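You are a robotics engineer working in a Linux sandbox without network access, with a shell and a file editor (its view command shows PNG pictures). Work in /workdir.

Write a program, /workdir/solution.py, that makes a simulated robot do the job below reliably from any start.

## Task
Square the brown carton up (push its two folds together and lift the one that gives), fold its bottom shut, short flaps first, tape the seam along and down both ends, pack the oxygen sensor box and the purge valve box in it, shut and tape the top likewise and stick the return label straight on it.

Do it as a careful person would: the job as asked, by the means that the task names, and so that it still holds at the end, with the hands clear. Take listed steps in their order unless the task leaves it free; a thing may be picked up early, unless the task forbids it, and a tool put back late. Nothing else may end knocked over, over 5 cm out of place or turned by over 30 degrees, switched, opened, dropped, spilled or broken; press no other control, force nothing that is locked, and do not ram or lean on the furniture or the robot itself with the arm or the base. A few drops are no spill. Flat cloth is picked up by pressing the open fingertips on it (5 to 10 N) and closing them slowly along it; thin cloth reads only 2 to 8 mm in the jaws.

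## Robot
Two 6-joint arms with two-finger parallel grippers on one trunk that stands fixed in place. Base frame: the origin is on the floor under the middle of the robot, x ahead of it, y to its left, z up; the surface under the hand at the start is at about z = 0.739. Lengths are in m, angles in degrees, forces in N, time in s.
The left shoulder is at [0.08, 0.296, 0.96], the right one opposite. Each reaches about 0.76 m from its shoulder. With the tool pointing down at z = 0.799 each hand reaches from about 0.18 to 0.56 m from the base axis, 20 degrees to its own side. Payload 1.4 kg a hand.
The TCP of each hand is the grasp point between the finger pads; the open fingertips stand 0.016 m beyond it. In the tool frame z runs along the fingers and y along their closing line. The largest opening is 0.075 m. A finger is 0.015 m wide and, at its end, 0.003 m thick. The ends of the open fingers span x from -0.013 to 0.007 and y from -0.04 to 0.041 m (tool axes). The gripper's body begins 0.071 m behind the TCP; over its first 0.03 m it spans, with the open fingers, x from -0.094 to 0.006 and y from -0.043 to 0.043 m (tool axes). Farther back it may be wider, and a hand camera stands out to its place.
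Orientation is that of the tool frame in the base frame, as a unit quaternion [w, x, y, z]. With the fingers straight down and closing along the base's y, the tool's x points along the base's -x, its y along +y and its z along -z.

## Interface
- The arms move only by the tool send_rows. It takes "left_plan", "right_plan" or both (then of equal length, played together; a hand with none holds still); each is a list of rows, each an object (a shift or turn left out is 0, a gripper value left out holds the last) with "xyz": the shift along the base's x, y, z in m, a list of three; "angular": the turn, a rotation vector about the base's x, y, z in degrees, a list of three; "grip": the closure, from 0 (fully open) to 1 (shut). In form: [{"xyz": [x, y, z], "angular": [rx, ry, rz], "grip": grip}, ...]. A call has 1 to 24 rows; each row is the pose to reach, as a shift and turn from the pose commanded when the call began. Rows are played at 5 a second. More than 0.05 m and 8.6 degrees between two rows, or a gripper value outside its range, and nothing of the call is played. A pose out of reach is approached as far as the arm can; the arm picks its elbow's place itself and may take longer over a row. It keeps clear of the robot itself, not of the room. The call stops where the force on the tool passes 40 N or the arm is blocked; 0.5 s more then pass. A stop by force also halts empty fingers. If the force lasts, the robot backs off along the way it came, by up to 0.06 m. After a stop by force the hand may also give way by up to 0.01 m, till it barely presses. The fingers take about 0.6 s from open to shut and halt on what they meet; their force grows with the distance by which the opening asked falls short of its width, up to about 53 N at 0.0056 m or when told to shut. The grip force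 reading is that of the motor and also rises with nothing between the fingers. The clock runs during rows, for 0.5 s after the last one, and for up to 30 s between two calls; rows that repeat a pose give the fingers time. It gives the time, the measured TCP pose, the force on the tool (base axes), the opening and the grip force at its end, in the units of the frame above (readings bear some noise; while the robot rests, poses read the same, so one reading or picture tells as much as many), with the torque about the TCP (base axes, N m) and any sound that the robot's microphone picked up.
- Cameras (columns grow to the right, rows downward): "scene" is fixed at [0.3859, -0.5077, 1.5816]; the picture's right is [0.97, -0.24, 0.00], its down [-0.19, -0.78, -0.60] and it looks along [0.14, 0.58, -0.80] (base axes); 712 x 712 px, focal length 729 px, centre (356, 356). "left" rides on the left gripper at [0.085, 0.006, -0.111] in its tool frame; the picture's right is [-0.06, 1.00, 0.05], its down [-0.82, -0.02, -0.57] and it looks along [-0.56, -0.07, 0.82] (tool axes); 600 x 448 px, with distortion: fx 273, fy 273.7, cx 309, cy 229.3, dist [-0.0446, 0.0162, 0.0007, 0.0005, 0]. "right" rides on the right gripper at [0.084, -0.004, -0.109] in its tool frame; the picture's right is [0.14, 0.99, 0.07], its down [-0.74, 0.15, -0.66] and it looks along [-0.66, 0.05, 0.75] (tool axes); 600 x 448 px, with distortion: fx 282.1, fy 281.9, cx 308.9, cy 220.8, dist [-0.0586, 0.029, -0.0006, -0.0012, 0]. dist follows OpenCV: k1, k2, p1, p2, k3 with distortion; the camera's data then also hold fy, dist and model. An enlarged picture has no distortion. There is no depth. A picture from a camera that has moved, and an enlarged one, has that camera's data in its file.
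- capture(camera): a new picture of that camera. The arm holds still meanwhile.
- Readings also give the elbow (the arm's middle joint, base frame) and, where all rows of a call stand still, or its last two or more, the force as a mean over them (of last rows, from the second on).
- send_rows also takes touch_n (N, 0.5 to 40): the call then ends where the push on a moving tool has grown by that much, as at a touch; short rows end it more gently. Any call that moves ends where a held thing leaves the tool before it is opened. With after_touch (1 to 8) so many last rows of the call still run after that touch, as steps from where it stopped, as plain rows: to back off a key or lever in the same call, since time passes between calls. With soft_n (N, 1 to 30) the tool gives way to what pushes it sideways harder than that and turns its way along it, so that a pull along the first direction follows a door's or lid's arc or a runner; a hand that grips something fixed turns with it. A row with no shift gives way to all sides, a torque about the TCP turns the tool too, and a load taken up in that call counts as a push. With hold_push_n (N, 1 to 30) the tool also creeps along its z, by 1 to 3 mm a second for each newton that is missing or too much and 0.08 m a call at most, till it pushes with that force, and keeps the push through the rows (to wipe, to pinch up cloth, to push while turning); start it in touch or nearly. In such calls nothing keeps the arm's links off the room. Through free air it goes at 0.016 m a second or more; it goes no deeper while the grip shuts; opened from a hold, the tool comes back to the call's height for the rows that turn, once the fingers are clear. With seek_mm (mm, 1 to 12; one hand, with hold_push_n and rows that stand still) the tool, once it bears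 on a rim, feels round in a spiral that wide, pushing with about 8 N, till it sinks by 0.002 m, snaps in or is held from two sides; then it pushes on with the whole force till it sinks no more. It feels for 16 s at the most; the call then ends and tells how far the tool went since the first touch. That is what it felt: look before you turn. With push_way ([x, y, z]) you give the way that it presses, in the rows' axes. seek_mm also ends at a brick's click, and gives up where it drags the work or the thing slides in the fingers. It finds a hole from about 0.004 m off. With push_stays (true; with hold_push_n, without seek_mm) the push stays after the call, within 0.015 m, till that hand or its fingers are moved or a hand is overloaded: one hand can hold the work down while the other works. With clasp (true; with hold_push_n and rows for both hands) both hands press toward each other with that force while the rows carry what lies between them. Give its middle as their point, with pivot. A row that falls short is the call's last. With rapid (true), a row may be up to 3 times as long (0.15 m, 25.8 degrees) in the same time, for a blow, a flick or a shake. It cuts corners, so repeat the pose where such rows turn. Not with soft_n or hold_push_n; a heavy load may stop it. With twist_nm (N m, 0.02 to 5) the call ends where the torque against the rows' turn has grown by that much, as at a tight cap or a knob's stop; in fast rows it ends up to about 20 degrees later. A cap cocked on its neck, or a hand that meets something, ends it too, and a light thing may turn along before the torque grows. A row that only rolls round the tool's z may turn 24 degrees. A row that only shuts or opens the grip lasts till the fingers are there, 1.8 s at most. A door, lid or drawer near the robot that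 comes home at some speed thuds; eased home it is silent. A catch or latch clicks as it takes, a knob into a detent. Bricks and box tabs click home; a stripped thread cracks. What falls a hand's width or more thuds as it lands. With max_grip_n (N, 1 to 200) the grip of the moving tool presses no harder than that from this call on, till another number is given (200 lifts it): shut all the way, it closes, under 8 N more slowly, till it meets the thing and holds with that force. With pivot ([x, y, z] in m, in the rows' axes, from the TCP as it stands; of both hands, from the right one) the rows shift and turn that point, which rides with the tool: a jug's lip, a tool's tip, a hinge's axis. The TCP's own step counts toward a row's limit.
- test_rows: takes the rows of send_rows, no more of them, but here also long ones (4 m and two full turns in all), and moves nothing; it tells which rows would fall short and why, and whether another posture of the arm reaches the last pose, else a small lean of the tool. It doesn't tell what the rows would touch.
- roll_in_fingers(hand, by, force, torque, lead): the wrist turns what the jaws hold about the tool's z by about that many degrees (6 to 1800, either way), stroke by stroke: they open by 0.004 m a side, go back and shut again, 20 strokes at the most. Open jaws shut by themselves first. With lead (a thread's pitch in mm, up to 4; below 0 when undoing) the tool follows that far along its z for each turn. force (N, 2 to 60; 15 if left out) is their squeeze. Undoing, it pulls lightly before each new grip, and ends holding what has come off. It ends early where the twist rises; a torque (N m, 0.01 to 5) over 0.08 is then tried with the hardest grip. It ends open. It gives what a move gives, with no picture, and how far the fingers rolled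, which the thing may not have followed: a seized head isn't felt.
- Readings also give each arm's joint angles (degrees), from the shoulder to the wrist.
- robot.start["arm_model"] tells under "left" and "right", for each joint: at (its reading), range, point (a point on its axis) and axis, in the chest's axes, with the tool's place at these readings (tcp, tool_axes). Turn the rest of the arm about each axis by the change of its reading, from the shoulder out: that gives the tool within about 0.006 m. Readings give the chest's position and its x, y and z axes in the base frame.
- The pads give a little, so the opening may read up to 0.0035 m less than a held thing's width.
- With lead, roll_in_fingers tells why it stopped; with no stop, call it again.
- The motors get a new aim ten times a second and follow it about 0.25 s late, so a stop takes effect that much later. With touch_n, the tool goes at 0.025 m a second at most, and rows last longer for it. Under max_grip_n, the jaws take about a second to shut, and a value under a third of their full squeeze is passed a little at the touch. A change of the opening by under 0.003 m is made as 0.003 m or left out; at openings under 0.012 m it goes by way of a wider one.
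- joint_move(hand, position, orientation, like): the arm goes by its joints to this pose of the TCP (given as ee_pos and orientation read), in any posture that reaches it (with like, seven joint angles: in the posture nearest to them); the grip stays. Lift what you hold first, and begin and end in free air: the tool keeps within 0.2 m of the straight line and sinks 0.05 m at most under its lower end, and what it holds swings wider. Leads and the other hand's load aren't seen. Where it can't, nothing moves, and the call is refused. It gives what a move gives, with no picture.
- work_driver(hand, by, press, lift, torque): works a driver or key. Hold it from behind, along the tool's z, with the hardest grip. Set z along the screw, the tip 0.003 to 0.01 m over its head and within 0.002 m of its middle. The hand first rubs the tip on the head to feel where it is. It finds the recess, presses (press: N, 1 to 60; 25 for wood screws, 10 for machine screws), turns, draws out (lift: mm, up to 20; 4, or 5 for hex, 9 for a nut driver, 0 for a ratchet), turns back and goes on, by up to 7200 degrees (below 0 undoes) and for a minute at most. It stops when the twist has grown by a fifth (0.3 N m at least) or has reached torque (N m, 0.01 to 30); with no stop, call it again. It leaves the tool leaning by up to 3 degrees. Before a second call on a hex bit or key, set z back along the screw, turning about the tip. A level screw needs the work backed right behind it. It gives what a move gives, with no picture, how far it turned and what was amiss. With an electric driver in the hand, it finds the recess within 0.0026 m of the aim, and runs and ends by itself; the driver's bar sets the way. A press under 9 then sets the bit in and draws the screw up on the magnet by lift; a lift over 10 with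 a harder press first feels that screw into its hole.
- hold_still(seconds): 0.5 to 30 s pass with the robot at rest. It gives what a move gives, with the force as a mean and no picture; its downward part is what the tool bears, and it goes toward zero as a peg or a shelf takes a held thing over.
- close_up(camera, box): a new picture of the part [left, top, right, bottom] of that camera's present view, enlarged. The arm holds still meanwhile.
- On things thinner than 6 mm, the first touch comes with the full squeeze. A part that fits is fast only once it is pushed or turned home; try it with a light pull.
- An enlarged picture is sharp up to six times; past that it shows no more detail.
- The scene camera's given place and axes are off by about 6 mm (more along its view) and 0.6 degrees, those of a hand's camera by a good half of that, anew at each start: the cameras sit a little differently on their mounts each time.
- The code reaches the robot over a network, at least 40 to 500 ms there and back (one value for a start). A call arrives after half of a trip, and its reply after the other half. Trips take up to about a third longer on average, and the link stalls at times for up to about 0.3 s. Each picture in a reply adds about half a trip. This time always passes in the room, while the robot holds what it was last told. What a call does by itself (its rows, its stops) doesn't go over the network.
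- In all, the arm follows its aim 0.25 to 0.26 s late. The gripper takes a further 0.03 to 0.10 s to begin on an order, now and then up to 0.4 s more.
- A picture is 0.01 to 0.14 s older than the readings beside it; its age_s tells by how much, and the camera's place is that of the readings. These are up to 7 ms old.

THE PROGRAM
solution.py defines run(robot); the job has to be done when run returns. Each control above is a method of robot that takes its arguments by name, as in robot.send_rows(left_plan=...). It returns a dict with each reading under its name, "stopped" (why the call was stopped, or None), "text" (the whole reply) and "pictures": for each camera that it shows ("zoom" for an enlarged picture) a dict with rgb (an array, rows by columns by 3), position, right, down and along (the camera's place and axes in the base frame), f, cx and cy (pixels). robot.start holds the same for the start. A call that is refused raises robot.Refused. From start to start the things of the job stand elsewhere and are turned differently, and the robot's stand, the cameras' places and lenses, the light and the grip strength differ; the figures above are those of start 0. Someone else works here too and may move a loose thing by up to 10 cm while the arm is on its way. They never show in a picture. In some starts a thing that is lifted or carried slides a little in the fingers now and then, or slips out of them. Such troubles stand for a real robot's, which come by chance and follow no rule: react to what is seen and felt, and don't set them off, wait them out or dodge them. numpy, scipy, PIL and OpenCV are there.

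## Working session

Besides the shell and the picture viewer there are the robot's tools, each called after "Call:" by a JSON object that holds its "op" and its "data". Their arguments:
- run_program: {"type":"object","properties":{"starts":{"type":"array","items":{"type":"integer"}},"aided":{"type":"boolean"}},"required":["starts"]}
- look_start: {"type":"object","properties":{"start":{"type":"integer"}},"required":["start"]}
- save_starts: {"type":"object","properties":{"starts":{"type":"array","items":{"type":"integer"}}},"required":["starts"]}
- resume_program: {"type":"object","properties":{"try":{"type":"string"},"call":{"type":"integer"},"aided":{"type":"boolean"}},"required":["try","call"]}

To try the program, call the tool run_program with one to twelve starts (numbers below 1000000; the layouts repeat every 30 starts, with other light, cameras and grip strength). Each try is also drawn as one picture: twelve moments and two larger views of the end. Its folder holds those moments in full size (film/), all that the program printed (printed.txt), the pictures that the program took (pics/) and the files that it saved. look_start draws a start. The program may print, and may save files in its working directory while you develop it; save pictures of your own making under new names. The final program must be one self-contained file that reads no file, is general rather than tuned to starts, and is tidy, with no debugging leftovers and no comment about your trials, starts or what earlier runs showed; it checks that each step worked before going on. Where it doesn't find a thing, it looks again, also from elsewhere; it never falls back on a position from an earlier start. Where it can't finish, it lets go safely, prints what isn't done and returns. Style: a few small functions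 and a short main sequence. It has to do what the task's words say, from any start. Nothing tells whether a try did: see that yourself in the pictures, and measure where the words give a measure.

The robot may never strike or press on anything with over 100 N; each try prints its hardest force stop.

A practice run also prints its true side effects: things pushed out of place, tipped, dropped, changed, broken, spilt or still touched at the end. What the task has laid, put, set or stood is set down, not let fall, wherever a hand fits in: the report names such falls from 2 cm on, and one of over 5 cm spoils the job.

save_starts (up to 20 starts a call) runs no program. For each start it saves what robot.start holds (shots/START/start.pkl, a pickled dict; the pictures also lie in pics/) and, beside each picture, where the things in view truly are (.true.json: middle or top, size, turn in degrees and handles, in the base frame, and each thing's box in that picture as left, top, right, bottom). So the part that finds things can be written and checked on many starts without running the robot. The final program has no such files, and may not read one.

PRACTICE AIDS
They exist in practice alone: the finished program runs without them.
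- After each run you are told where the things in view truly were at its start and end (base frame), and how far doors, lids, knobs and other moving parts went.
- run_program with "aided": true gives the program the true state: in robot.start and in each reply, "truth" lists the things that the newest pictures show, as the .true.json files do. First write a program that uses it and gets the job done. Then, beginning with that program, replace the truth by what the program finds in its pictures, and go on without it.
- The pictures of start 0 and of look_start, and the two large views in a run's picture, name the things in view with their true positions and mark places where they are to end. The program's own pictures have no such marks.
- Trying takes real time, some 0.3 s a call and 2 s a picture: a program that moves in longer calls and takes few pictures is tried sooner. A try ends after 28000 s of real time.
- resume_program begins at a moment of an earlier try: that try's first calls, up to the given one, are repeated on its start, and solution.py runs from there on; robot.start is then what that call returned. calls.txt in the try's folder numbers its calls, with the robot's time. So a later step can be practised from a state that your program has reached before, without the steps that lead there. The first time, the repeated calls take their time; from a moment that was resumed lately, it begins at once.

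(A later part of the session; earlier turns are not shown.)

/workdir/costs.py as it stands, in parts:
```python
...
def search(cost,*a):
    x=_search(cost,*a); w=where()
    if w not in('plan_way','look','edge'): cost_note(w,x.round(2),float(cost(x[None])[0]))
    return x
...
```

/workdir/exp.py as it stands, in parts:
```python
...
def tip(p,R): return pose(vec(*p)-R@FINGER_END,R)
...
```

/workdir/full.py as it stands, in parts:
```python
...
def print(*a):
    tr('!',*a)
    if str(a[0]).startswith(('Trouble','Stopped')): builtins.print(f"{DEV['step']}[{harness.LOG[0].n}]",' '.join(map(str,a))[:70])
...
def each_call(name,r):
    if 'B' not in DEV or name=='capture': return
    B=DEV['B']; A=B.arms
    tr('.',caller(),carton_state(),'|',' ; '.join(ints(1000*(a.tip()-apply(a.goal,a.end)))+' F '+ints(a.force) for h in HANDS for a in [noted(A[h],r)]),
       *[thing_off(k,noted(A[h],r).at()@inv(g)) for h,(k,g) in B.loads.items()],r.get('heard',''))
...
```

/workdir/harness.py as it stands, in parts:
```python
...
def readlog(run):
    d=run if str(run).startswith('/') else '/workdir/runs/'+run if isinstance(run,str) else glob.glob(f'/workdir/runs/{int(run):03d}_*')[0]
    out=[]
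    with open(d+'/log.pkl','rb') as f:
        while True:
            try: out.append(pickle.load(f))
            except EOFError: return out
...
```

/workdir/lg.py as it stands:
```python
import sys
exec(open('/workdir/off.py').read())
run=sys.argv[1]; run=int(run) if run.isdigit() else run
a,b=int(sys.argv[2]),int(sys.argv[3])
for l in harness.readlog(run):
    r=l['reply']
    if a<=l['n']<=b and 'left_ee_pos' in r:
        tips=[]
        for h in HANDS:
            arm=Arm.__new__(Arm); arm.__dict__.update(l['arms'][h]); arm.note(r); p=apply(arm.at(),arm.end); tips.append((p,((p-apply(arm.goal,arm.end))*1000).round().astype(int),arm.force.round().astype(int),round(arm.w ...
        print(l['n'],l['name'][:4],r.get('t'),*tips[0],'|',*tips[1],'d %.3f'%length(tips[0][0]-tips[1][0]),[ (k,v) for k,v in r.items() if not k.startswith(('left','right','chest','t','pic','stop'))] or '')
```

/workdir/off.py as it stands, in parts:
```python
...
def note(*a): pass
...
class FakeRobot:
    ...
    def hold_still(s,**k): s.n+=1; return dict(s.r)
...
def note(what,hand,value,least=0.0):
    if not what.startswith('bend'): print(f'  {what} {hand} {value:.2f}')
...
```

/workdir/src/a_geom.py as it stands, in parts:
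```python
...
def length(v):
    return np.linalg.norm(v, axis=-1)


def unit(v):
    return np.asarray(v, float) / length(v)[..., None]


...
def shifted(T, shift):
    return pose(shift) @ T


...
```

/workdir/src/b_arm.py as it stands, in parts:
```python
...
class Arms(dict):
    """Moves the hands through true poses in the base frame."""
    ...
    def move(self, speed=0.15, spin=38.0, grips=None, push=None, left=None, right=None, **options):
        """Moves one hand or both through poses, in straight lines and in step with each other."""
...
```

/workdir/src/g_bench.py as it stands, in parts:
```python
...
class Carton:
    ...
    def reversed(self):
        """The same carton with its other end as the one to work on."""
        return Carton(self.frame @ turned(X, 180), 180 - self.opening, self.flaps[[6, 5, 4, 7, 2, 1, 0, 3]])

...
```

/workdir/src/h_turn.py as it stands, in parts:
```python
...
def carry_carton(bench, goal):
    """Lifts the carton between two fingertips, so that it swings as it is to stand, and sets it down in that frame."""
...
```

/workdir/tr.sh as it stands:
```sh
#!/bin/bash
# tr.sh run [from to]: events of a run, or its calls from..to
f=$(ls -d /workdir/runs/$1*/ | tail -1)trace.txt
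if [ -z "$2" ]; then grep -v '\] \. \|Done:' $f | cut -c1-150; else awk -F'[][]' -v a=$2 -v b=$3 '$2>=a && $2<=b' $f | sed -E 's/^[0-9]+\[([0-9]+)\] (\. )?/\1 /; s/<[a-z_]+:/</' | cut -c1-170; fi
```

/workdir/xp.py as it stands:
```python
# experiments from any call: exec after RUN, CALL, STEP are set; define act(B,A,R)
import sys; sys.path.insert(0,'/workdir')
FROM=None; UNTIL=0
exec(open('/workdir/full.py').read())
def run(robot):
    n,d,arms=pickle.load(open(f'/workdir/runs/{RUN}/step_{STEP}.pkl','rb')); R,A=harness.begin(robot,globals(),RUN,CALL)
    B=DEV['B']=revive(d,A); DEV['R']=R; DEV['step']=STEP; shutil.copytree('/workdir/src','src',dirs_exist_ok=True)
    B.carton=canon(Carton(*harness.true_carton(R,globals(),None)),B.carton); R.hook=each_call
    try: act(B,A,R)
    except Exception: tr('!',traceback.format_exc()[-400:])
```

View /workdir/tmp/v.png

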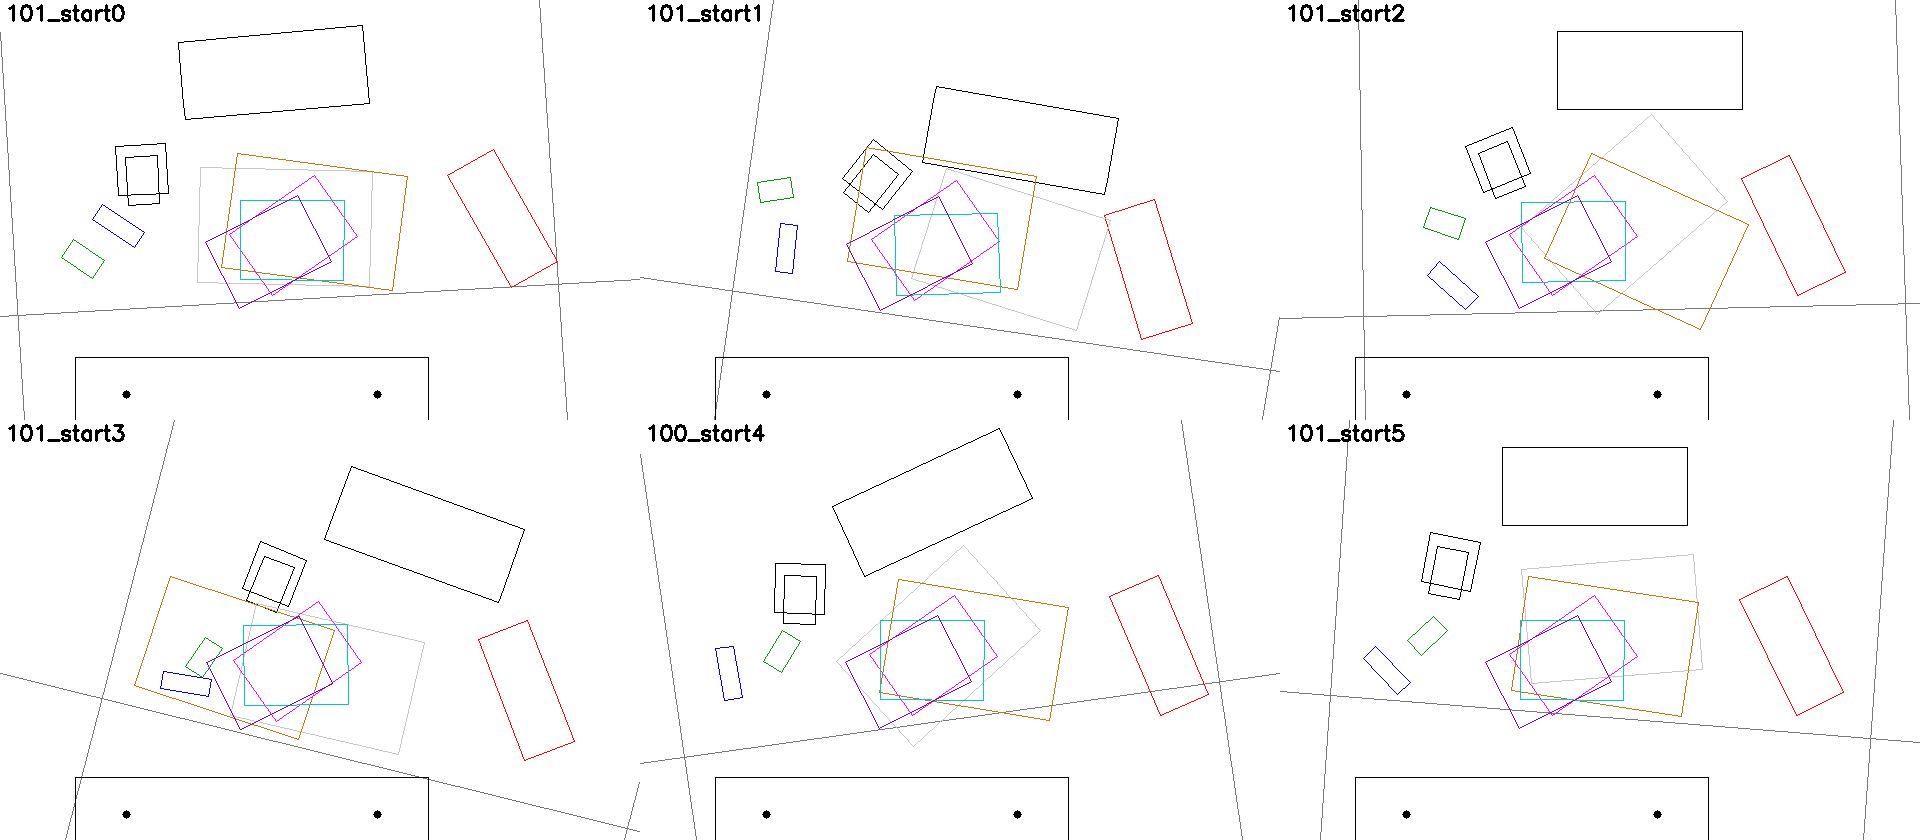

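```bash
cd /workdir && ls runs/101_start1/pics | wc -l; ls runs/101_start1/pics | head -8; ls runs/101_start1/film; sed -n '308,312p;323,326p;337,340p' runs/101_start1/calls.txt | cut -c1-200; for r in 101_start2 101_start5 100_start4 097_start4; do echo $r; grep 'carry_carton:3[789]' runs/$r*/trace.txt | sed -E 's/^[0-9]+\[([0-9]+)\] \. carry_carton//; s/<[a-z_]+:99//' | cut -c1-130; done
```

```text
172
000_left.json
000_left.png
000_right.json
000_right.png
000_scene.json
000_scene.png
002_left.json
002_left.png
00_0s.png
01_41s.png
02_77s.png
03_122s.png
04_175s.png
05_260s.png
06_420s.png
07_594s.png
08_774s.png
09_912s.png
10_1073s.png
11_1228s.png
308 662.2 s send_rows
309 664.4 s send_rows
310 666.6 s send_rows
311 668.4 s send_rows
312 669.1 s send_rows
323 695.7 s send_rows
324 697.9 s send_rows
325 700.1 s send_rows
326 701.7 s send_rows
337 734.1 s send_rows
338 736.3 s send_rows
339 738.5 s send_rows
340 740.3 s send_rows
101_start2
:37 off -2 2 0, 0 0 0 op 91 fl 2 0 1 0 | 0 0 0 F -6 8 0 ; 1 -1 1 F 8 -10 -2 
:38 off -34 -15 13, -37 60 0 op 91 fl 1 0 1 0 | -1 0 -3 F -5 7 -2 ; -1 1 -3 F 1 -4 -1 
:39 off -12 -8 -48, 39 -81 -15 op 89 fl 90 92 90 93 | -17 -20 8 F -3 0 0 ; -7 20 9 F 1 -3 -1 
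:37 off -2 3 1, 0 0 1 op 91 fl 0 6 1 6 | -4 -4 1 F 2 6 1 ; -1 2 1 F 0 -9 -2 
:38 off -94 21 5, -21 -70 4 op 89 fl 90 91 90 92 | -7 -4 -5 F 3 5 -1 ; 0 3 1 F -3 -2 0 
:39 off -96 113 3, 5 -81 35 op 89 fl 90 91 90 92 | 7 0 -2 F 0 4 -3 ; -4 4 -1 F -2 -5 0 
101_start5
:37 off 1 -1 0, 0 0 0 op 91 fl 1 0 0 0 | 0 2 0 F -4 8 0 ; 0 -2 0 F 4 -6 1 
:38 off -35 -22 10, -38 65 0 op 91 fl 1 0 0 0 | 1 2 -4 F -6 7 -5 ; -1 -1 -5 F 5 -6 -3 
:39 off 22 9 7, -20 83 -28 op 91 fl 1 0 0 0 | -5 -3 -4 F -5 7 0 ; -2 1 -4 F 3 -9 -1 
:37 off 1 -1 1, 0 1 0 op 91 fl 1 5 0 4 | 0 -3 3 F 0 6 2 ; -2 3 2 F -3 -2 0 
:38 off -95 7 3, -6 -73 -2 op 89 fl 90 95 90 94 | -4 -4 -2 F 1 4 -4 ; -1 5 0 F 0 -4 -2 
:39 off -55 62 -2, 17 -90 19 op 89 fl 90 94 90 94 | 8 -1 -2 F 1 4 -3 ; -6 4 -5 F 0 -4 0 
100_start4
:37 off 21 9 -45, -24 88 -29 op 91 fl 1 0 0 0 | 3 1 2 F 1 8 2 ; 0 4 15 F 0 -7 4 
:38 off 20 6 -48, 26 -88 -31 op 89 fl 90 94 90 93 | 2 3 -4 F -1 0 1 ; 0 3 1 F 2 -2 -1 
:39 off 20 6 -48, 26 -88 -31 op 89 fl 90 94 90 93 | 1 1 0 F 3 -2 -4 ; 0 0 2 F 0 1 0 
:37 off -62 58 -36, -16 89 21 op 91 fl 1 11 0 10 | 9 1 0 F -4 7 4 ; -6 6 7 F 2 -5 3 
:38 off -63 55 -36, 17 -89 22 op 89 fl 90 93 90 92 | 3 1 -1 F -1 0 -1 ; -1 0 2 F -2 2 1 
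:39 off -63 55 -36, 17 -89 22 op 89 fl 90 93 90 92 | 0 1 -1 F 0 -2 -3 ; 1 -1 0 F -5 2 1 
097_start4
:37 off 21 16 -47, -26 88 -29 op 89 fl 0 0 1 0 | 1 2 -2 F 0 10 2 ; 1 5 23 F -2 -6 4 
:38 off 21 15 -48, 26 -87 -30 op 91 fl 53 91 52 92 | 2 3 -3 F -1 0 1 ; -2 1 7 F 1 -1 1 
:39 off 21 15 -48, 26 -87 -30 op 91 fl 53 91 52 92 | -1 1 -4 F 3 -2 -3 ; 1 -1 3 F -2 3 2 
:37 off -62 55 10, -16 88 20 op 88 fl 0 10 1 10 | 9 0 1 F -3 6 1 ; -4 4 2 F 2 -6 2 
:38 off -63 55 9, -17 86 22 op 88 fl 0 3 1 3 | 1 1 -2 F 2 1 0 ; -2 1 0 F -4 2 1 
:39 off -64 54 9, -17 85 22 op 88 fl 0 1 1 1 | 0 0 0 F -1 0 0 ; -1 -1 3 F -3 2 0 
```

```bash
cd /workdir && cat runs/101_start1/printed.txt | tail -8; cat > solution.py <<'E'
RUN,CALL,STEP='101_start1',303,6
exec(open('/workdir/xp.py').read())
def act(B,A,R):
    B.carton=B.carton.reversed() if B.carton.flaps[FRONT]>45 else B.carton
    _play=Arms.play
    def play(s,waiting,grips,options):
        if len(waiting[0])<2: return _play(s,waiting,grips,options)
        for i in range(0,len(waiting),2):
            _play(s,waiting[i:i+2],grips,options); R.close_up(camera='scene',box=[180,250,540,610])
    Arms.play=play
    carry_carton(B,B.spots.lying)
E
cat dev.py | head -40; cat sheet.py; cat v.sh
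```

```text
  a,b=np.array(a),np.array(b); Rm=g['Rotation'].align_vectors(b-b.mean(0),a-a.mean(0))[0].as_matrix()
9[455] Trouble: out of reach
9[471] Trouble: the right hand does not reach that far
9[486] Trouble: the right hand does not reach that far
9[501] Trouble: the right hand does not reach that far
9[516] Trouble: the right hand does not reach that far
9[524] Stopped: a step went wrong five times. Not done: folding the top's sho
calls 524 1325 s real
import json,pickle,numpy as np,cv2
def truth(s):
    T={}
    for c in ['scene','right','left']:
        for t in json.load(open(f'/workdir/shots/{s}/pics/000_{c}.true.json'))['things']: T[t['name']]=t
    return T
def start(s): return pickle.load(open(f'/workdir/shots/{s}/start.pkl','rb'))
def loadpic(path):
    p=json.load(open(path[:-4]+'.json'))
    p={k:(np.array(v) if isinstance(v,list) else v) for k,v in p.items()}
    p['rgb']=cv2.imread(path)[:,:,::-1].copy()
    return p
def project(p,P):
    d=np.asarray(P,float)-p['position']
    z=d@p['along']; z=np.where(z>1e-3,z,np.nan)
    x=d@p['right']/z; y=d@p['down']/z
    if 'dist' in p:
        k1,k2,p1,p2,k3=p['dist']; r=x*x+y*y; g=1+k1*r+k2*r*r+k3*r**3
        x,y=x*g+2*p1*x*y+p2*(r+2*x*x),y*g+p1*(r+2*y*y)+2*p2*x*y
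    return np.stack([p['cx']+p['f']*x,p['cy']+p.get('fy',p['f'])*y],-1)
def topview(p,z,x0=0.0,x1=1.0,y0=-0.9,y1=0.6,res=0.003):
    X,Y=np.meshgrid(np.arange(x1,x0,-res),np.arange(y1,y0,-res),indexing='ij')
    uv=np.nan_to_num(project(p,np.stack([X,Y,np.full_like(X,z)],-1)),nan=-9).astype(np.float32)-0.5
    return cv2.remap(p['rgb'],uv[...,0],uv[...,1],cv2.INTER_LINEAR)
def views(run,g,name='views.pkl'):
    vs,T=pickle.load(open(f'/workdir/runs/{run}/{name}','rb')); out=[]
    for d in vs:
        v=g['View'].__new__(g['View']); v.__dict__.update(d); out.append(v); v.maps={}
        v.tones=np.log(cv2.GaussianBlur(v.rgb,(0,0),0.7).astype(np.float32)+60)
        if 'hidden' not in d:
            import types; v.widths=dict(left=0,right=0); v.hidden=g['robot_mask'](v,{h:types.SimpleNamespace(zero=np.zeros(6),stand=np.eye(4)) for h in ('left','right')})
    return out,T
def tile(ims,cols,path='/workdir/tmp/s.png',w=None):
    if w: ims=[cv2.resize(i,(w,int(i.shape[0]*w/i.shape[1])),interpolation=cv2.INTER_AREA) for i in ims]
    H=max(i.shape[0] for i in ims); W=max(i.shape[1] for i in ims); S=np.zeros((H*((len(ims)+cols-1)//cols),W*min(cols,len(ims)),3),np.uint8)
    for k,i in enumerate(ims): S[H*(k//cols):H*(k//cols)+i.shape[0],W*(k%cols):W*(k%cols)+i.shape[1]]=i if i.ndim==3 else i[...,None]
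    cv2.imwrite(path,S[:,:,::-1])
def line(im,px,col=(0,255,0),closed=False):
    px=np.asarray(px); 
    if closed: px=np.r_[px,px[:1]]
import sys
from PIL import Image, ImageDraw
def sheet(files,out,cols=3,w=None,label=True):
    ims=[Image.open(f).convert('RGB') for f in files]
    if w: ims=[i.resize((w,int(i.height*w/i.width)),Image.LANCZOS) for i in ims]
    W=max(i.width for i in ims);H=max(i.height for i in ims)
    rows=(len(ims)+cols-1)//cols
    S=Image.new('RGB',(W*min(cols,len(ims)),H*rows))
    for k,i in enumerate(ims):
        if label:
            d=ImageDraw.Draw(i); d.rectangle([0,0,110,12],fill=(0,0,0)); d.text((2,0),files[k].split('/')[-1][:-4],fill=(255,255,0))
        S.paste(i,(W*(k%cols),H*(k//cols)))
    S.save(out)
if __name__=='__main__':
    sheet(sys.argv[3:],'tmp/s.png',int(sys.argv[1]),int(sys.argv[2]) or None)
#!/bin/bash
# v.sh cols width [pattern]: contact sheet of the newest run's pictures
d=$(ls -d runs/*/ | tail -1)
python3 sheet.py $1 $2 $(ls $d/pics/*.png | grep -v /000_ | grep -E "${3:-.}")
```

Call:
{"op": "resume_program", "data": {"try": "101_start1", "call": 303, "aided": true}}

```text
start 1: the program ran to its end; ended at 662 s after 5 calls; force stops 0; side effects: ship carton right is still touched; ship carton left is still touched; picture: runs/102_start1/film.png
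truly, at the start (base frame, m): brown carton middle [0.448, -0.204, 0.736], turned -108.0 degrees; oxygen sensor box middle [0.381, 0.157, 0.751], turned 94.0 degrees; brown carton inside top [0.405, -0.19, 0.822], turned -108.0 degrees; purge valve box middle [0.447, 0.035, 0.754], turned 77.0 degrees; return label middle [0.584, 0.048, 0.809], turned -129.0 degrees; brown carton front bottom flap middle [0.359, -0.175, 0.736], turned to 0.0 degrees (shut 90.0, open 0.0); brown carton left bottom flap middle [0.373, -0.143, 0.742], turned to 0.0 degrees (shut 90.0, open 0.0); brown carton back bottom flap middle [0.307, -0.337, 0.745], turned to 0.0 degrees (shut 90.0, open 0.0); brown carton left wall middle [0.459, -0.17, 0.742], turned to 2.0 degrees (shut 90.0, open 0.0); brown carton back wall middle [0.397, -0.365, 0.745], turned to 178.0 degrees (shut 90.0, open 0.0); brown carton front top flap middle [0.537, -0.232, 0.736], turned to 0.0 degrees (shut 90.0, open 0.0); brown carton left top flap middle [0.544, -0.197, 0.742], turned to 0.0 degrees (shut 90.0, open 0.0); brown carton back top flap middle [0.486, -0.394, 0.745], turned to 0.0 degrees (shut 90.0, open 0.0); leaflet middle [0.689, -0.309, 0.866], turned -103.0 degrees; red tape gun middle [0.388, -0.58, 0.763], turned 33.0 degrees; label feeder middle [0.604, 0.032, 0.771], turned -129.0 degrees
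truly, at the end (base frame, m): brown carton middle [0.376, -0.155, 0.87], turned -54.0 degrees; oxygen sensor box middle [0.43, 0.252, 0.751], turned 174.0 degrees; brown carton inside top [0.446, -0.105, 0.915], turned -54.0 degrees; purge valve box middle [0.563, 0.279, 0.754], turned 98.0 degrees; return label middle [0.587, 0.049, 0.809], turned -127.0 degrees; brown carton left wall middle [0.377, -0.008, 0.87], turned to 88.4 degrees (shut 90.0, open 0.0); brown carton right wall middle [0.519, -0.206, 0.87], turned to 88.4 degrees (shut 90.0, open 0.0); brown carton left bottom flap middle [0.401, -0.043, 0.913], turned to 95.5 degrees (shut 90.0, open 0.0); brown carton left top flap middle [0.378, -0.009, 0.78], turned to 1.8 degrees (shut 90.0, open 0.0); brown carton right bottom flap middle [0.494, -0.17, 0.914], turned to 93.6 degrees (shut 90.0, open 0.0); brown carton right top flap middle [0.518, -0.206, 0.78], turned to 0.0 degrees (shut 90.0, open 0.0); brown carton front bottom flap middle [0.411, -0.13, 0.921], turned to 90.4 degrees (shut 90.0, open 0.0); brown carton front top flap middle [0.376, -0.155, 0.776], turned to 0.5 degrees (shut 90.0, open 0.0); brown carton back bottom flap middle [0.484, -0.083, 0.921], turned to 90.4 degrees (shut 90.0, open 0.0); brown carton back wall middle [0.52, -0.058, 0.87], turned to 91.6 degrees (shut 90.0, open 0.0); brown carton back top flap middle [0.519, -0.059, 0.776], turned to 1.6 degrees (shut 90.0, open 0.0)
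truly, parts that move: brown carton front bottom flap turns from 90 (shut) to 0 (open) degrees: 0 at the start, -2.4 to 90.5 on the way, 90.4 at the end; brown carton left bottom flap turns from 90 (shut) to 0 (open) degrees: 0 at the start, 0 to 160.1 on the way, 95.5 at the end; brown carton back bottom flap turns from 90 (shut) to 0 (open) degrees: 0 at the start, -4 to 90.4 on the way, 90.4 at the end; brown carton left wall turns from 90 (shut) to 0 (open) degrees: 2 at the start, 2 to 135 on the way, 88.4 at the end; brown carton back wall turns from 90 (shut) to 0 (open) degrees: 178 at the start, 45 to 178 on the way, 91.6 at the end; brown carton front top flap turns from 90 (shut) to 0 (open) degrees: 0 at the start, -1.6 to 3.1 on the way, 0.5 at the end; brown carton left top flap turns from 90 (shut) to 0 (open) degrees: 0 at the start, -0.7 to 2.6 on the way, 1.8 at the end; brown carton back top flap turns from 90 (shut) to 0 (open) degrees: 0 at the start, -1.2 to 3.7 on the way, 1.6 at the end
```

```bash
cd /workdir && tail -8 runs/102_start1/trace.txt
```

```text
  File "/workdir/src/b_arm.py", line 130, in note
    self.read = read_pose(reply, self.hand)
                ~~~~~~~~~^^^^^^^^^^^^^^^^^^
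  File "/workdir/src/b_arm.py", line 95, in read_pose
    w, x, y, z = reply[hand + "_orientation"]
                 ~~~~~^^^^^^^^^^^^^^^^^^^^^^^
KeyError: 'left_orientation'
```

```bash
cd /workdir && sed -i "s/if 'B' not in DEV or name=='capture': return/if 'B' not in DEV or name in('capture','close_up'): return/" full.py
```

```text
(no output)
```

Call:
{"op": "resume_program", "data": {"try": "101_start1", "call": 303, "aided": true}}

```text
start 1: the program ran to its end; ended at 677 s after 33 calls; force stops 0; side effects: none; picture: runs/103_start1/film.png
truly, at the start (base frame, m): brown carton middle [0.448, -0.204, 0.736], turned -108.0 degrees; oxygen sensor box middle [0.381, 0.157, 0.751], turned 94.0 degrees; brown carton inside top [0.405, -0.19, 0.822], turned -108.0 degrees; purge valve box middle [0.447, 0.035, 0.754], turned 77.0 degrees; return label middle [0.584, 0.048, 0.809], turned -129.0 degrees; brown carton front bottom flap middle [0.359, -0.175, 0.736], turned to 0.0 degrees (shut 90.0, open 0.0); brown carton left bottom flap middle [0.373, -0.143, 0.742], turned to 0.0 degrees (shut 90.0, open 0.0); brown carton back bottom flap middle [0.307, -0.337, 0.745], turned to 0.0 degrees (shut 90.0, open 0.0); brown carton left wall middle [0.459, -0.17, 0.742], turned to 2.0 degrees (shut 90.0, open 0.0); brown carton back wall middle [0.397, -0.365, 0.745], turned to 178.0 degrees (shut 90.0, open 0.0); brown carton front top flap middle [0.537, -0.232, 0.736], turned to 0.0 degrees (shut 90.0, open 0.0); brown carton left top flap middle [0.544, -0.197, 0.742], turned to 0.0 degrees (shut 90.0, open 0.0); brown carton back top flap middle [0.486, -0.394, 0.745], turned to 0.0 degrees (shut 90.0, open 0.0); leaflet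 middle [0.689, -0.309, 0.866], turned -103.0 degrees; red tape gun middle [0.388, -0.58, 0.763], turned 33.0 degrees; label feeder middle [0.604, 0.032, 0.771], turned -129.0 degrees
truly, at the end (base frame, m): brown carton middle [0.442, -0.132, 0.909], turned -92.0 degrees; oxygen sensor box middle [0.43, 0.252, 0.751], turned 174.0 degrees; purge valve box middle [0.563, 0.279, 0.754], turned 98.0 degrees; return label middle [0.587, 0.049, 0.809], turned -127.0 degrees; brown carton left wall middle [0.447, -0.013, 0.822], turned to 88.4 degrees (shut 90.0, open 0.0); brown carton right wall middle [0.437, -0.256, 0.822], turned to 88.4 degrees (shut 90.0, open 0.0); brown carton left top flap middle [0.357, -0.011, 0.822], turned to 1.8 degrees (shut 90.0, open 0.0); brown carton right bottom flap middle [0.484, -0.215, 0.821], turned to 92.6 degrees (shut 90.0, open 0.0); brown carton right top flap middle [0.347, -0.253, 0.823], turned to 0.0 degrees (shut 90.0, open 0.0); brown carton left bottom flap middle [0.489, -0.057, 0.823], turned to 93.7 degrees (shut 90.0, open 0.0); brown carton front bottom flap middle [0.492, -0.134, 0.866], turned to 90.4 degrees (shut 90.0, open 0.0); brown carton front top flap middle [0.348, -0.129, 0.909], turned to 0.5 degrees (shut 90.0, open 0.0); brown carton back bottom flap middle [0.492, -0.139, 0.779], turned to 90.4 degrees (shut 90.0, open 0.0); label feeder middle [0.608, 0.033, 0.771], turned -127.0 degrees; brown carton back wall middle [0.442, -0.137, 0.736], turned to 91.6 degrees (shut 90.0, open 0.0); brown carton back top flap middle [0.348, -0.133, 0.736], turned to 1.1 degrees (shut 90.0, open 0.0)
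truly, parts that move: brown carton front bottom flap turns from 90 (shut) to 0 (open) degrees: 0 at the start, 0 to 90.4 on the way, 90.4 at the end; brown carton left bottom flap turns from 90 (shut) to 0 (open) degrees: 0 at the start, 0 to 95.5 on the way, 93.7 at the end; brown carton back bottom flap turns from 90 (shut) to 0 (open) degrees: 0 at the start, 0 to 90.4 on the way, 90.4 at the end; brown carton left wall turns from 90 (shut) to 0 (open) degrees: 2 at the start, 2 to 88.5 on the way, 88.4 at the end; brown carton back wall turns from 90 (shut) to 0 (open) degrees: 178 at the start, 91.6 to 178 on the way, 91.6 at the end; brown carton front top flap turns from 90 (shut) to 0 (open) degrees: 0 at the start, 0 to 0.5 on the way, 0.5 at the end; brown carton left top flap turns from 90 (shut) to 0 (open) degrees: 0 at the start, 0 to 1.8 on the way, 1.8 at the end; brown carton back top flap turns from 90 (shut) to 0 (open) degrees: 0 at the start, 0 to 2.2 on the way, 1.1 at the end
```

```bash
cd /workdir && ./tr.sh 103_start1 303 340 | cut -c1-130; python3 sheet.py 5 330 $(ls runs/103_start1/pics/*zoom*.png | sed -n '4,13p')
```

```text
304 go:125<35 off 0 0 0, 0 0 0 op 92 fl 2 0 0 2 | 1 0 0 F 0 0 2 ; 1 -1 0 F -3 0 -2 
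305 go:125<35 off 0 0 0, 0 0 0 op 92 fl 2 0 0 2 | 1 0 0 F 0 1 1 ; -6 -23 -3 F 2 -2 0 
306 go:125<35 off 0 0 0, 0 0 0 op 92 fl 2 0 0 2 | 1 0 0 F 1 1 2 ; 2 -1 4 F -1 0 2 
307 carry_carton:36 off 1 -1 0, 0 0 0 op 92 fl 2 0 0 2 | 2 1 -1 F -3 2 2 ; 0 -1 0 F 4 -4 -2 
309 carry_carton:37 off 1 -1 0, 0 0 0 op 92 fl 2 0 0 2 | 3 1 -1 F -6 8 2 ; -1 0 -1 F 8 -9 -2 
311 carry_carton:38 off 1 -1 14, -3 7 -1 op 92 fl 1 0 0 2 | 1 1 -56 F -4 6 -3 ; -1 2 -58 F 1 -4 -1 
313 carry_carton:38 off -1 -3 26, -7 16 -1 op 92 fl 1 0 0 2 | 3 1 -31 F -4 6 -4 ; -1 2 -31 F 7 -9 -3 
315 carry_carton:38 off -6 -6 32, -19 33 -1 op 92 fl 1 0 0 2 | 4 2 -9 F -5 7 -2 ; 0 2 -11 F 9 -9 -1 
317 carry_carton:38 off -12 -8 29, -23 42 0 op 92 fl 1 0 0 2 | 4 2 -1 F -4 6 -2 ; -2 1 -5 F 8 -8 -2 
319 carry_carton:39 off -28 -19 10, -33 74 -4 op 92 fl 1 0 0 2 | -79 -18 2 F -5 6 1 ; 20 10 -5 F 5 -6 -1 
321 carry_carton:39 off -19 -18 9, -28 77 -10 op 92 fl 1 0 0 2 | -55 -12 4 F -5 6 0 ; 12 5 -7 F 2 -5 -2 
323 carry_carton:39 off -11 -18 8, -24 80 -16 op 92 fl 1 0 0 2 | -33 -7 3 F -4 7 1 ; 6 4 -5 F 4 -8 -3 
325 carry_carton:39 off -2 -20 6, -20 83 -24 op 92 fl 1 0 0 2 | -6 -4 -1 F -4 7 0 ; -2 4 -4 F 2 -7 -1 
327 carry_carton:40 off -1 -20 -10, -19 83 -24 op 92 fl 1 0 0 2 | -3 -4 39 F 0 5 1 ; -3 4 36 F 0 -6 0 
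329 carry_carton:40 off -5 -20 -29, -20 86 -24 op 92 fl 1 0 0 2 | -3 -4 21 F 1 3 1 ; -2 4 17 F 0 -4 1 
331 carry_carton:40 off -5 -22 -38, -23 88 -26 op 92 fl 1 0 0 2 | 0 -4 6 F 0 7 1 ; -1 4 12 F -3 -3 5 
333 carry_carton:41 off -5 -29 -48, 26 -87 -29 op 88 fl 90 93 90 94 | 2 0 1 F -1 0 2 ; 1 0 2 F 0 -1 1 
335 carry_carton:42 off -5 -29 -48, 26 -87 -29 op 88 fl 90 93 90 94 | 1 1 -4 F 1 0 -1 ; 1 0 2 F -4 4 2 
```

View /workdir/tmp/s.png

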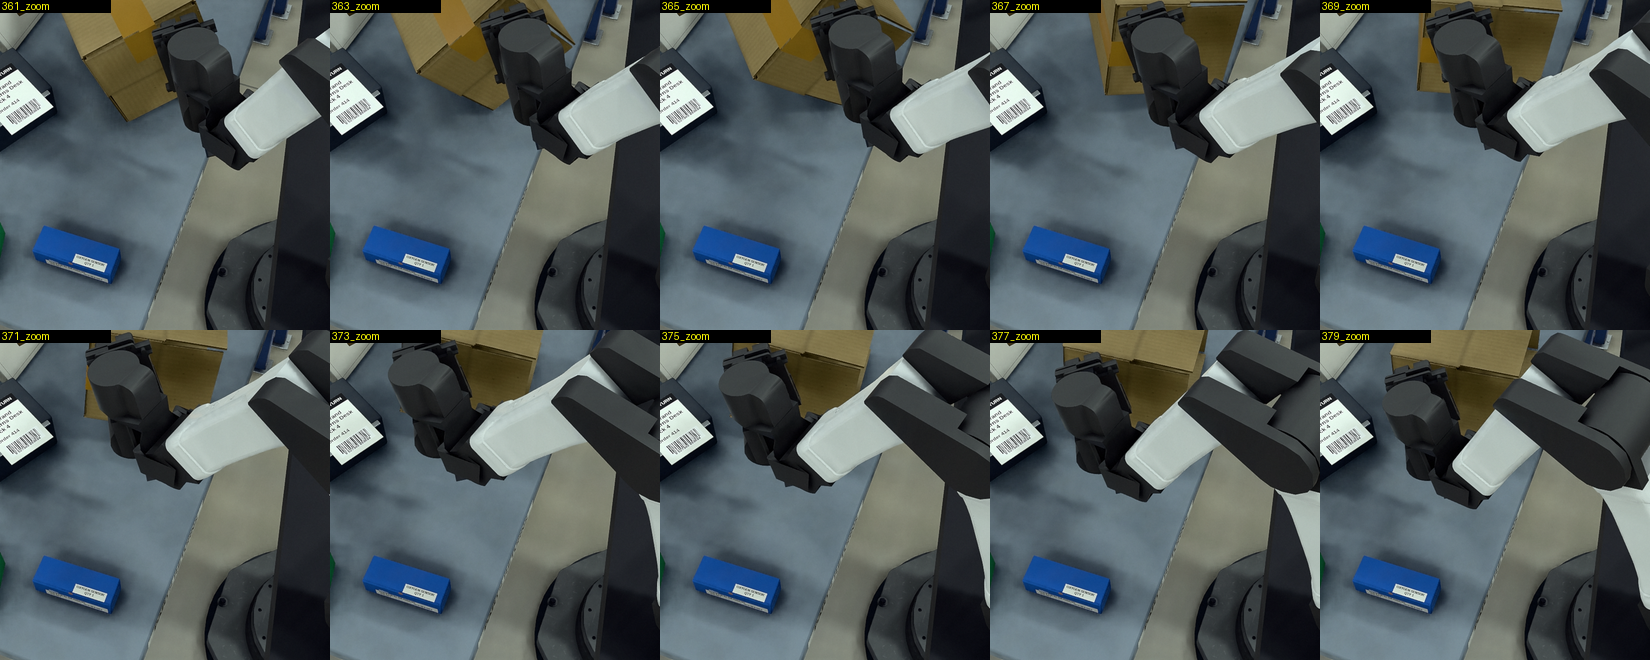

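```bash
cd /workdir && grep -n 'carry_carton:4[02]' runs/101_start2/trace.txt | cut -c1-60; grep -c thud runs/101_start*/trace.txt; grep thud runs/101_start[125]/trace.txt | cut -c1-80; cat > solution.py <<'E'
def run(robot):
    robot.hold_still(seconds=0.5)
E
```

```text
273:6[290] . carry_carton:40<turn_over:99 off -11 -9 -48, 39
275:6[292] . carry_carton:42<turn_over:99 off -5 -28 -27, -3
287:6[305] . carry_carton:40<turn_over:99 off -86 122 -35, -
289:6[307] . carry_carton:42<turn_over:99 off -86 119 -36, 1
runs/101_start0/trace.txt:0
runs/101_start1/trace.txt:0
runs/101_start2/trace.txt:0
runs/101_start3/trace.txt:3
runs/101_start5/trace.txt:1
runs/101_start7/trace.txt:0
runs/101_start5/trace.txt:10[480] . go:125<withdraw:134 off 41 147 1, 0 0 17 op 
```

Call:
{"op": "resume_program", "data": {"try": "101_start2", "call": 293}}

```text
start 2: the program ran to its end; ended at 629 s after 1 calls; force stops 0; side effects: ship carton is still touched; picture: runs/104_start2/film.png
truly, at the start (base frame, m): oxygen sensor box middle [0.313, 0.187, 0.749], turned -132.0 degrees; brown carton inside top [0.392, -0.187, 0.819], turned -49.0 degrees; purge valve box middle [0.474, 0.08, 0.752], turned 61.0 degrees; return label middle [0.586, 0.07, 0.806], turned -68.0 degrees; brown carton left bottom flap middle [0.335, -0.19, 0.739], turned to 0.0 degrees (shut 90.0, open 0.0); brown carton front bottom flap middle [0.355, -0.219, 0.732], turned to 0.0 degrees (shut 90.0, open 0.0); brown carton left wall middle [0.403, -0.131, 0.739], turned to 2.0 degrees (shut 90.0, open 0.0); brown carton left top flap middle [0.471, -0.072, 0.739], turned to 0.0 degrees (shut 90.0, open 0.0); brown carton front top flap middle [0.497, -0.096, 0.732], turned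 to 0.0 degrees (shut 90.0, open 0.0); brown carton back bottom flap middle [0.466, -0.348, 0.742], turned to 0.0 degrees (shut 90.0, open 0.0); brown carton back wall middle [0.537, -0.286, 0.742], turned to 178.0 degrees (shut 90.0, open 0.0); brown carton right bottom flap middle [0.491, -0.372, 0.735], turned to -0.0 degrees (shut 90.0, open 0.0); brown carton back top flap middle [0.608, -0.225, 0.742], turned to 0.0 degrees (shut 90.0, open 0.0)
truly, at the end (base frame, m): brown carton middle [0.435, -0.144, 0.926], turned -75.0 degrees; oxygen sensor box middle [0.313, 0.187, 0.749], turned -132.0 degrees; purge valve box middle [0.459, 0.207, 0.752], turned 71.0 degrees; return label middle [0.586, 0.07, 0.806], turned -68.0 degrees; brown carton right wall middle [0.462, -0.245, 0.817], turned to 88.9 degrees (shut 90.0, open 0.0); brown carton right top flap middle [0.376, -0.269, 0.817], turned to -0.0 degrees (shut 90.0, open 0.0); brown carton right bottom flap middle [0.495, -0.192, 0.825], turned to 91.6 degrees (shut 90.0, open 0.0); brown carton front top flap middle [0.344, -0.168, 0.925], turned to 1.0 degrees (shut 90.0, open 0.0); brown carton front bottom flap middle [0.481, -0.123, 0.884], turned to 90.4 degrees (shut 90.0, open 0.0); brown carton left wall middle [0.399, -0.014, 0.863], turned to 88.9 degrees (shut 90.0, open 0.0); brown carton left top flap middle [0.312, -0.038, 0.863], turned to 0.0 degrees (shut 90.0, open 0.0); brown carton back bottom flap middle [0.477, -0.109, 0.797], turned to 90.3 degrees (shut 90.0, open 0.0); brown carton back wall middle [0.427, -0.115, 0.755], turned to 91.1 degrees (shut 90.0, open 0.0); brown carton left bottom flap middle [0.453, -0.043, 0.856], turned to 93.1 degrees (shut 90.0, open 0.0);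 brown carton back top flap middle [0.336, -0.14, 0.755], turned to 0.5 degrees (shut 90.0, open 0.0); red tape gun middle [0.452, -0.626, 0.759], turned 25.0 degrees
truly, parts that move: brown carton left bottom flap turns from 90 (shut) to 0 (open) degrees: 0 at the start, -0.7 to 159 on the way, 93.1 at the end; brown carton front bottom flap turns from 90 (shut) to 0 (open) degrees: 0 at the start, 0 to 90.5 on the way, 90.4 at the end; brown carton left wall turns from 90 (shut) to 0 (open) degrees: 2 at the start, 2 to 135 on the way, 88.9 at the end; brown carton left top flap turns from 90 (shut) to 0 (open) degrees: 0 at the start, 0 to 0 on the way, 0 at the end; brown carton front top flap turns from 90 (shut) to 0 (open) degrees: 0 at the start, -4.1 to 3.3 on the way, 1 at the end; brown carton back bottom flap turns from 90 (shut) to 0 (open) degrees: 0 at the start, -4.5 to 90.4 on the way, 90.3 at the end; brown carton back wall turns from 90 (shut) to 0 (open) degrees: 178 at the start, 45 to 178 on the way, 91.1 at the end; brown carton right bottom flap turns from 90 (shut) to 0 (open) degrees: -0 at the start, -0.1 to 156.1 on the way, 91.6 at the end
```

```bash
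cd /workdir && cat > tmp/c.py <<'E'
exec(open('/workdir/off.py').read())
import re
for run in sys.argv[1:]:
    L={l['n']:l for l in harness.readlog(run)}
    for line in open(f'runs/{run}/trace.txt'):
        if 'carry_carton:37' in line:
            n0=int(re.search(r'\[(\d+)\]',line)[1])
            for n in (n0,n0+1,n0+2):
                l=L[n]; A={}
                for h in HANDS: a=A[h]=Arm.__new__(Arm); a.__dict__.update(l['arms'][h]); a.note(l['reply'])
                d=A['right'].tip()-A['left'].tip(); u=unit(d); t=l['reply'].get('truth'); t=t['things'] if isinstance(t,dict) else t
                print(run[4:],n,'gap %.0f'%(1000*length(d)),*[(h[0],(SIDE[h]*u@A[h].at()[:3,:3]).round(2),round(SIDE[h]*-u@A[h].force)) for h in HANDS],[(x['name'][13:22],round(x['now'])) for x in t or [] if 'top flap' in x['name'] and ('left' in x['name'] or 'right' in x['name'])])
E
python3 tmp/c.py 101_start0 101_start1 101_start2
```

```text
start0 268 gap 254 ('l', array([-0.25,  0.14,  0.96]), 11) ('r', array([0.61, 0.42, 0.68]), 11) [('left top ', 0), ('right top', 0)]
start0 269 gap 252 ('l', array([-0.23,  0.15,  0.96]), 7) ('r', array([0.62, 0.42, 0.66]), 6) [('left top ', 0), ('right top', 0)]
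start0 270 gap 246 ('l', array([-0.07, -0.35,  0.93]), 7) ('r', array([0.1 , 0.32, 0.94]), 9) [('left top ', 0), ('right top', 0)]
start0 283 gap 244 ('l', array([-0.  , -0.19,  0.98]), 6) ('r', array([0.06, 0.25, 0.97]), 5) [('left top ', 5), ('right top', 5)]
start0 284 gap 241 ('l', array([-0.03, -0.19,  0.98]), 4) ('r', array([0.06, 0.24, 0.97]), 3) [('right top', 7), ('left top ', 5)]
start0 285 gap 241 ('l', array([-0.3 ,  0.14,  0.94]), 3) ('r', array([0.46, 0.13, 0.88]), 2) [('right top', 9), ('left top ', 8)]
start1 308 gap 250 ('l', array([-0.27,  0.23,  0.93]), 12) ('r', array([ 0.72, -0.11,  0.68]), 9) [('left top ', 2), ('right top', 0)]
start1 309 gap 249 ('l', array([-0.23,  0.22,  0.95]), 7) ('r', array([ 0.72, -0.12,  0.68]), 14) [('left top ', 2), ('right top', 0)]
start1 310 gap 219 ('l', array([-0.05, -0.18,  0.98]), 2) ('r', array([0.37, 0.18, 0.91]), 4) [('right top', 0), ('left top ', 2)]
start1 323 gap 240 ('l', array([-0.24, -0.06,  0.97]), 4) ('r', array([0.39, 0.29, 0.87]), 6) [('right top', 9), ('left top ', 5)]
start1 324 gap 220 ('l', array([-0.08, -0.04,  1.  ]), 0) ('r', array([0.38, 0.34, 0.86]), 1) [('left top ', 2), ('right top', -1)]
start1 325 gap 221 ('l', array([-0.17,  0.06,  0.98]), 1) ('r', array([0.41, 0.23, 0.88]), 5) [('right top', -1), ('left top ', 2)]
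start1 337 gap 252 ('l', array([-0.43,  0.29,  0.85]), 12) ('r', array([0.98, 0.04, 0.19]), 13) [('right top', 2), ('left top ', 2)]
start1 338 gap 252 ('l', array([-0.38,  0.28,  0.88]), 7) ('r', array([0.96, 0.01, 0.28]), 12) [('right top', 2), ('left top ', 2)]
start1 339 gap 247 ('l', array([-0.42, -0.26,  0.87]), 6) ('r', array([0.56, 0.19, 0.81]), 11) [('right top', 2), ('left top ', 2)]
start1 351 gap 247 ('l', array([-0.26, -0.05,  0.96]), 8) ('r', array([0.39, 0.34, 0.85]), 10) [('right top', 2), ('left top ', 2)]
start1 352 gap 244 ('l', array([-0.16, -0.06,  0.99]), 4) ('r', array([0.34, 0.35, 0.87]), 4) [('right top', 2), ('left top ', 2)]
start1 353 gap 242 ('l', array([-0.13, -0.07,  0.99]), 4) ('r', array([0.31, 0.35, 0.88]), 7) [('right top', 2), ('left top ', 2)]
start2 287 gap 251 ('l', array([-0.26,  0.22,  0.94]), 10) ('r', array([0.6 , 0.41, 0.69]), 13) [('left top ', 0), ('right top', 0)]
start2 288 gap 250 ('l', array([-0.23,  0.22,  0.95]), 8) ('r', array([0.61, 0.42, 0.67]), 4) [('left top ', 0), ('right top', 0)]
start2 289 gap 211 ('l', array([-0.11, -0.2 ,  0.97]), 1) ('r', array([0.13, 0.28, 0.95]), 3) [('right top', 0), ('left top ', 0)]
start2 302 gap 245 ('l', array([ 0.05, -0.26,  0.96]), 6) ('r', array([-0.07,  0.23,  0.97]), 8) [('left top ', 6), ('right top', 6)]
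start2 303 gap 242 ('l', array([ 0.02, -0.27,  0.96]), 5) ('r', array([-0.05,  0.21,  0.98]), 3) [('left top ', 8), ('right top', 6)]
start2 304 gap 243 ('l', array([-0.36,  0.16,  0.92]), 4) ('r', array([0.5 , 0.28, 0.82]), 4) [('left top ', 12), ('right top', 7)]
```

```bash
cd /workdir && python3 lg.py 101_start1 336 341;  python3 lg.py 101_start1 322 326; python3 lg.py 101_start1 308 311
```

```text
336 send 733.1 [ 0.33  -0.065  0.816] [-2  1 -2] [-3  2  1] 0.0 | [ 0.559 -0.178  0.815] [ 1 -2 -3] [-3  0  0] 0.0 d 0.256 
337 send 734.1 [ 0.332 -0.064  0.816] [ 0  3 -2] [-10   7  -2] 0.0 | [ 0.558 -0.176  0.82 ] [0 0 1] [12 -5 -2] 0.0 d 0.252 
338 send 736.3 [ 0.332 -0.063  0.893] [ 0  3 -4] [-6  4 -2] 0.0 | [ 0.558 -0.176  0.892] [-1 -1 -4] [12 -5 -2] 0.0 d 0.252 
339 send 738.5 [0.334 0.061 0.899] [-5 -9  2] [-4  4 -3] 0.0 | [ 0.453 -0.155  0.896] [ 0 -1 -1] [ 7 -9  0] 0.0 d 0.247 
340 send 740.3 [0.339 0.06  0.862] [  0 -10   8] [-3  5  1] 0.0 | [ 0.456 -0.157  0.882] [ 3 -3 28] [ 0 -6  6] 0.0 d 0.247 
341 send 741.3 [0.339 0.067 0.856] [ 0 -2  2] [ 1 -1  2] 0.0 | [ 0.452 -0.156  0.858] [-1 -2  4] [-6  2  2] 0.0 d 0.250 
322 send 694.9 [ 0.32  -0.011  0.816] [ 1  1 -2] [0 1 2] 0.0 | [ 0.399 -0.25   0.819] [ 0 -1  1] [ 2 -3 -1] 0.0 d 0.252 
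323 send 695.7 [ 0.323 -0.015  0.822] [ 4 -3  4] [ 0  5 -1] 0.0 | [ 0.394 -0.243  0.821] [-5  6  2] [ 2 -5  0] 0.0 d 0.240 
324 send 697.9 [ 0.325 -0.023  0.918] [  6 -11  22] [ 0  0 -3] 0.0 | [ 0.386 -0.233  0.901] [-13  16   4] [ 0 -1 -2] 0.0 d 0.220 
325 send 700.1 [0.351 0.062 0.914] [12 -7 18] [-2  0 -1] 0.0 | [ 0.438 -0.141  0.906] [-15  13   9] [ 0 -5  1] 0.0 d 0.221 
326 send 701.7 [0.352 0.063 0.871] [13 -7 17] [ 1 -1  2] 0.0 | [ 0.443 -0.143  0.896] [-10  11  42] [-6 -7 11] 0.0 d 0.227 
308 send 662.2 [ 0.311 -0.036  0.853] [ 3  1 -1] [-6 10  5] 0.0 | [ 0.456 -0.24   0.854] [0 0 0] [ 5 -7 -1] 0.0 d 0.250 
309 send 664.4 [ 0.311 -0.034  0.931] [ 3  3 -5] [-4  6 -2] 0.0 | [ 0.454 -0.239  0.933] [-2  2 -4] [  9 -10  -2] 0.0 d 0.249 
310 send 666.6 [ 0.407 -0.022  0.947] [-14 -17  11] [-3  1  1] 0.0 | [ 0.422 -0.241  0.937] [-5 15  1] [ 4 -4 -1] 0.0 d 0.219 
311 send 668.4 [ 0.412 -0.026  0.91 ] [ -8 -21  33] [0 0 4] 0.0 | [ 0.425 -0.237  0.907] [-2 19 30] [-1 -2  8] 0.0 d 0.211 
```

```bash
cd /workdir && for s in 0 1 2 5; do echo == $s; grep -E '\] \. ' runs/101_start$s/trace.txt | grep -oE '^[0-9]+\[[0-9]+\]|(gun|green|blue) off.*' | paste -sd' ' | grep -oE '\[[0-9]+\] (gun|green|blue) off [-0-9 ]+, [-0-9]+ tilt [0-9]+' | awk '{k=$2; v=$4" "$5" "$6" "$7" t"$9; d=($4-a)^2+($5-b)^2+($6-c)^2; if(k!=pk||d>12) printf "%s%s %s; ", (k!=pk?"\n"k" ":""), $1, v; pk=k;a=$4;b=$5;c=$6}' | cut -c1-420; done
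```

```text
== 0

green [28] 2 -2 0, 0 t0; 
gun [41] 22 0 -6, -0 t0; [217] -3 1 0, -1 t0; [219] -1 -1 -3, -31 t68; [225] -1 0 -5, -80 t88; [248] -2 -2 -5, -27 t52; 
green [298] -2 1 -1, 1 t0; [300] 20 5 -33, -58 t80; [302] 25 4 -25, -15 t76; [303] 34 2 -19, 89 t90; [397] -9 -2 -14, -0 t0; [420] -3 -3 3, -1 t1; [421] -2 -1 -9, -3 t2; [423] -3 12 -9, -12 t78; [426] -1 8 -9, -14 t76; [430] -2 3 -11, -5 t9; [433] -3 1 -7, -1 t3; 
== 1

blue [28] 0 0 3, 0 t0; 
green [39] 1 0 0, 0 t0; 
gun [50] 9 -2 -4, -1 t0; [255] 3 -2 0, 0 t0; [257] 2 1 -2, -27 t63; [258] 4 4 -1, -80 t89; [260] 2 0 -6, -80 t89; [278] 1 5 -5, 35 t90; [287] 0 -4 -11, -33 t58; [288] 3 -6 -6, 0 t1; 
green [366] -1 0 1, 0 t0; [370] 4 0 1, -0 t2; [380] -1 1 1, -0 t0; [382] 4 3 -2, -4 t26; [383] 1 1 1, -0 t1; 
blue [394] 2 2 2, -1 t0; [396] 0 4 -1, -3 t15; [398] 1 -2 0, -0 t2; 
== 2

green [33] 0 -3 -4, 0 t0; 
gun [44] 6 1 1, 1 t0; [46] -1 5 4, 0 t0; [237] 1 -5 1, -33 t68; [238] -2 -6 -4, -80 t90; [257] -2 -6 -9, 36 t90; [266] 1 -2 -2, -18 t47; [267] -2 3 -1, -0 t1; 
green [315] -2 3 -2, 0 t0; [317] 2 0 0, -2 t20; [324] -1 3 -2, 1 t2; [342] 1 2 4, -3 t34; 
blue [369] 0 3 -2, -1 t0; 
gun [507] -1 4 3, 1 t0; [509] 1 -4 0, -30 t64; [510] -2 -5 -3, -80 t90; [538] -2 -2 -1, -29 t54; [539] -1 2 0, 0 t1; 
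== 5

blue [28] 4 1 1, -0 t0; 
gun [39] 11 0 -1, -0 t0; [212] 2 0 -1, -0 t0; [217] 1 -2 -7, -80 t89; [244] 2 -3 -4, -1 t1; 
green [294] 4 -1 1, -1 t0; [307] -1 0 -3, -1 t0; 
blue [320] 2 -2 1, 0 t0; [322] 0 -1 2, 1 t12; 
gun [444] 3 0 2, 0 t0; [449] 2 -3 -6, -80 t88; [469] -1 -3 -6, 48 t91; [504] -3 0 6, -1 t0; [509] 1 -2 -6, -81 t89; [569] 2 0 8, -1 t0; [574] 1 -3 -7, -81 t89; [628] -1 -1 7, -0 t0; [633] 1 -2 -6, -81 t89; 
```

```bash
cd /workdir && cat > solution.py <<'E'
RUN,CALL,STEP='101_start1',337,6
exec(open('/workdir/xp.py').read())
def act(B,A,R):
    push={h:A[h].push for h in HANDS}
    for k in range(6):
        R.close_up(camera='scene',box=[180,130,540,490])
        A.move(0.07,push=push,**{h:shifted(A[h].goal,0.013*Z) for h in HANDS})
E
```

```text
(no output)
```

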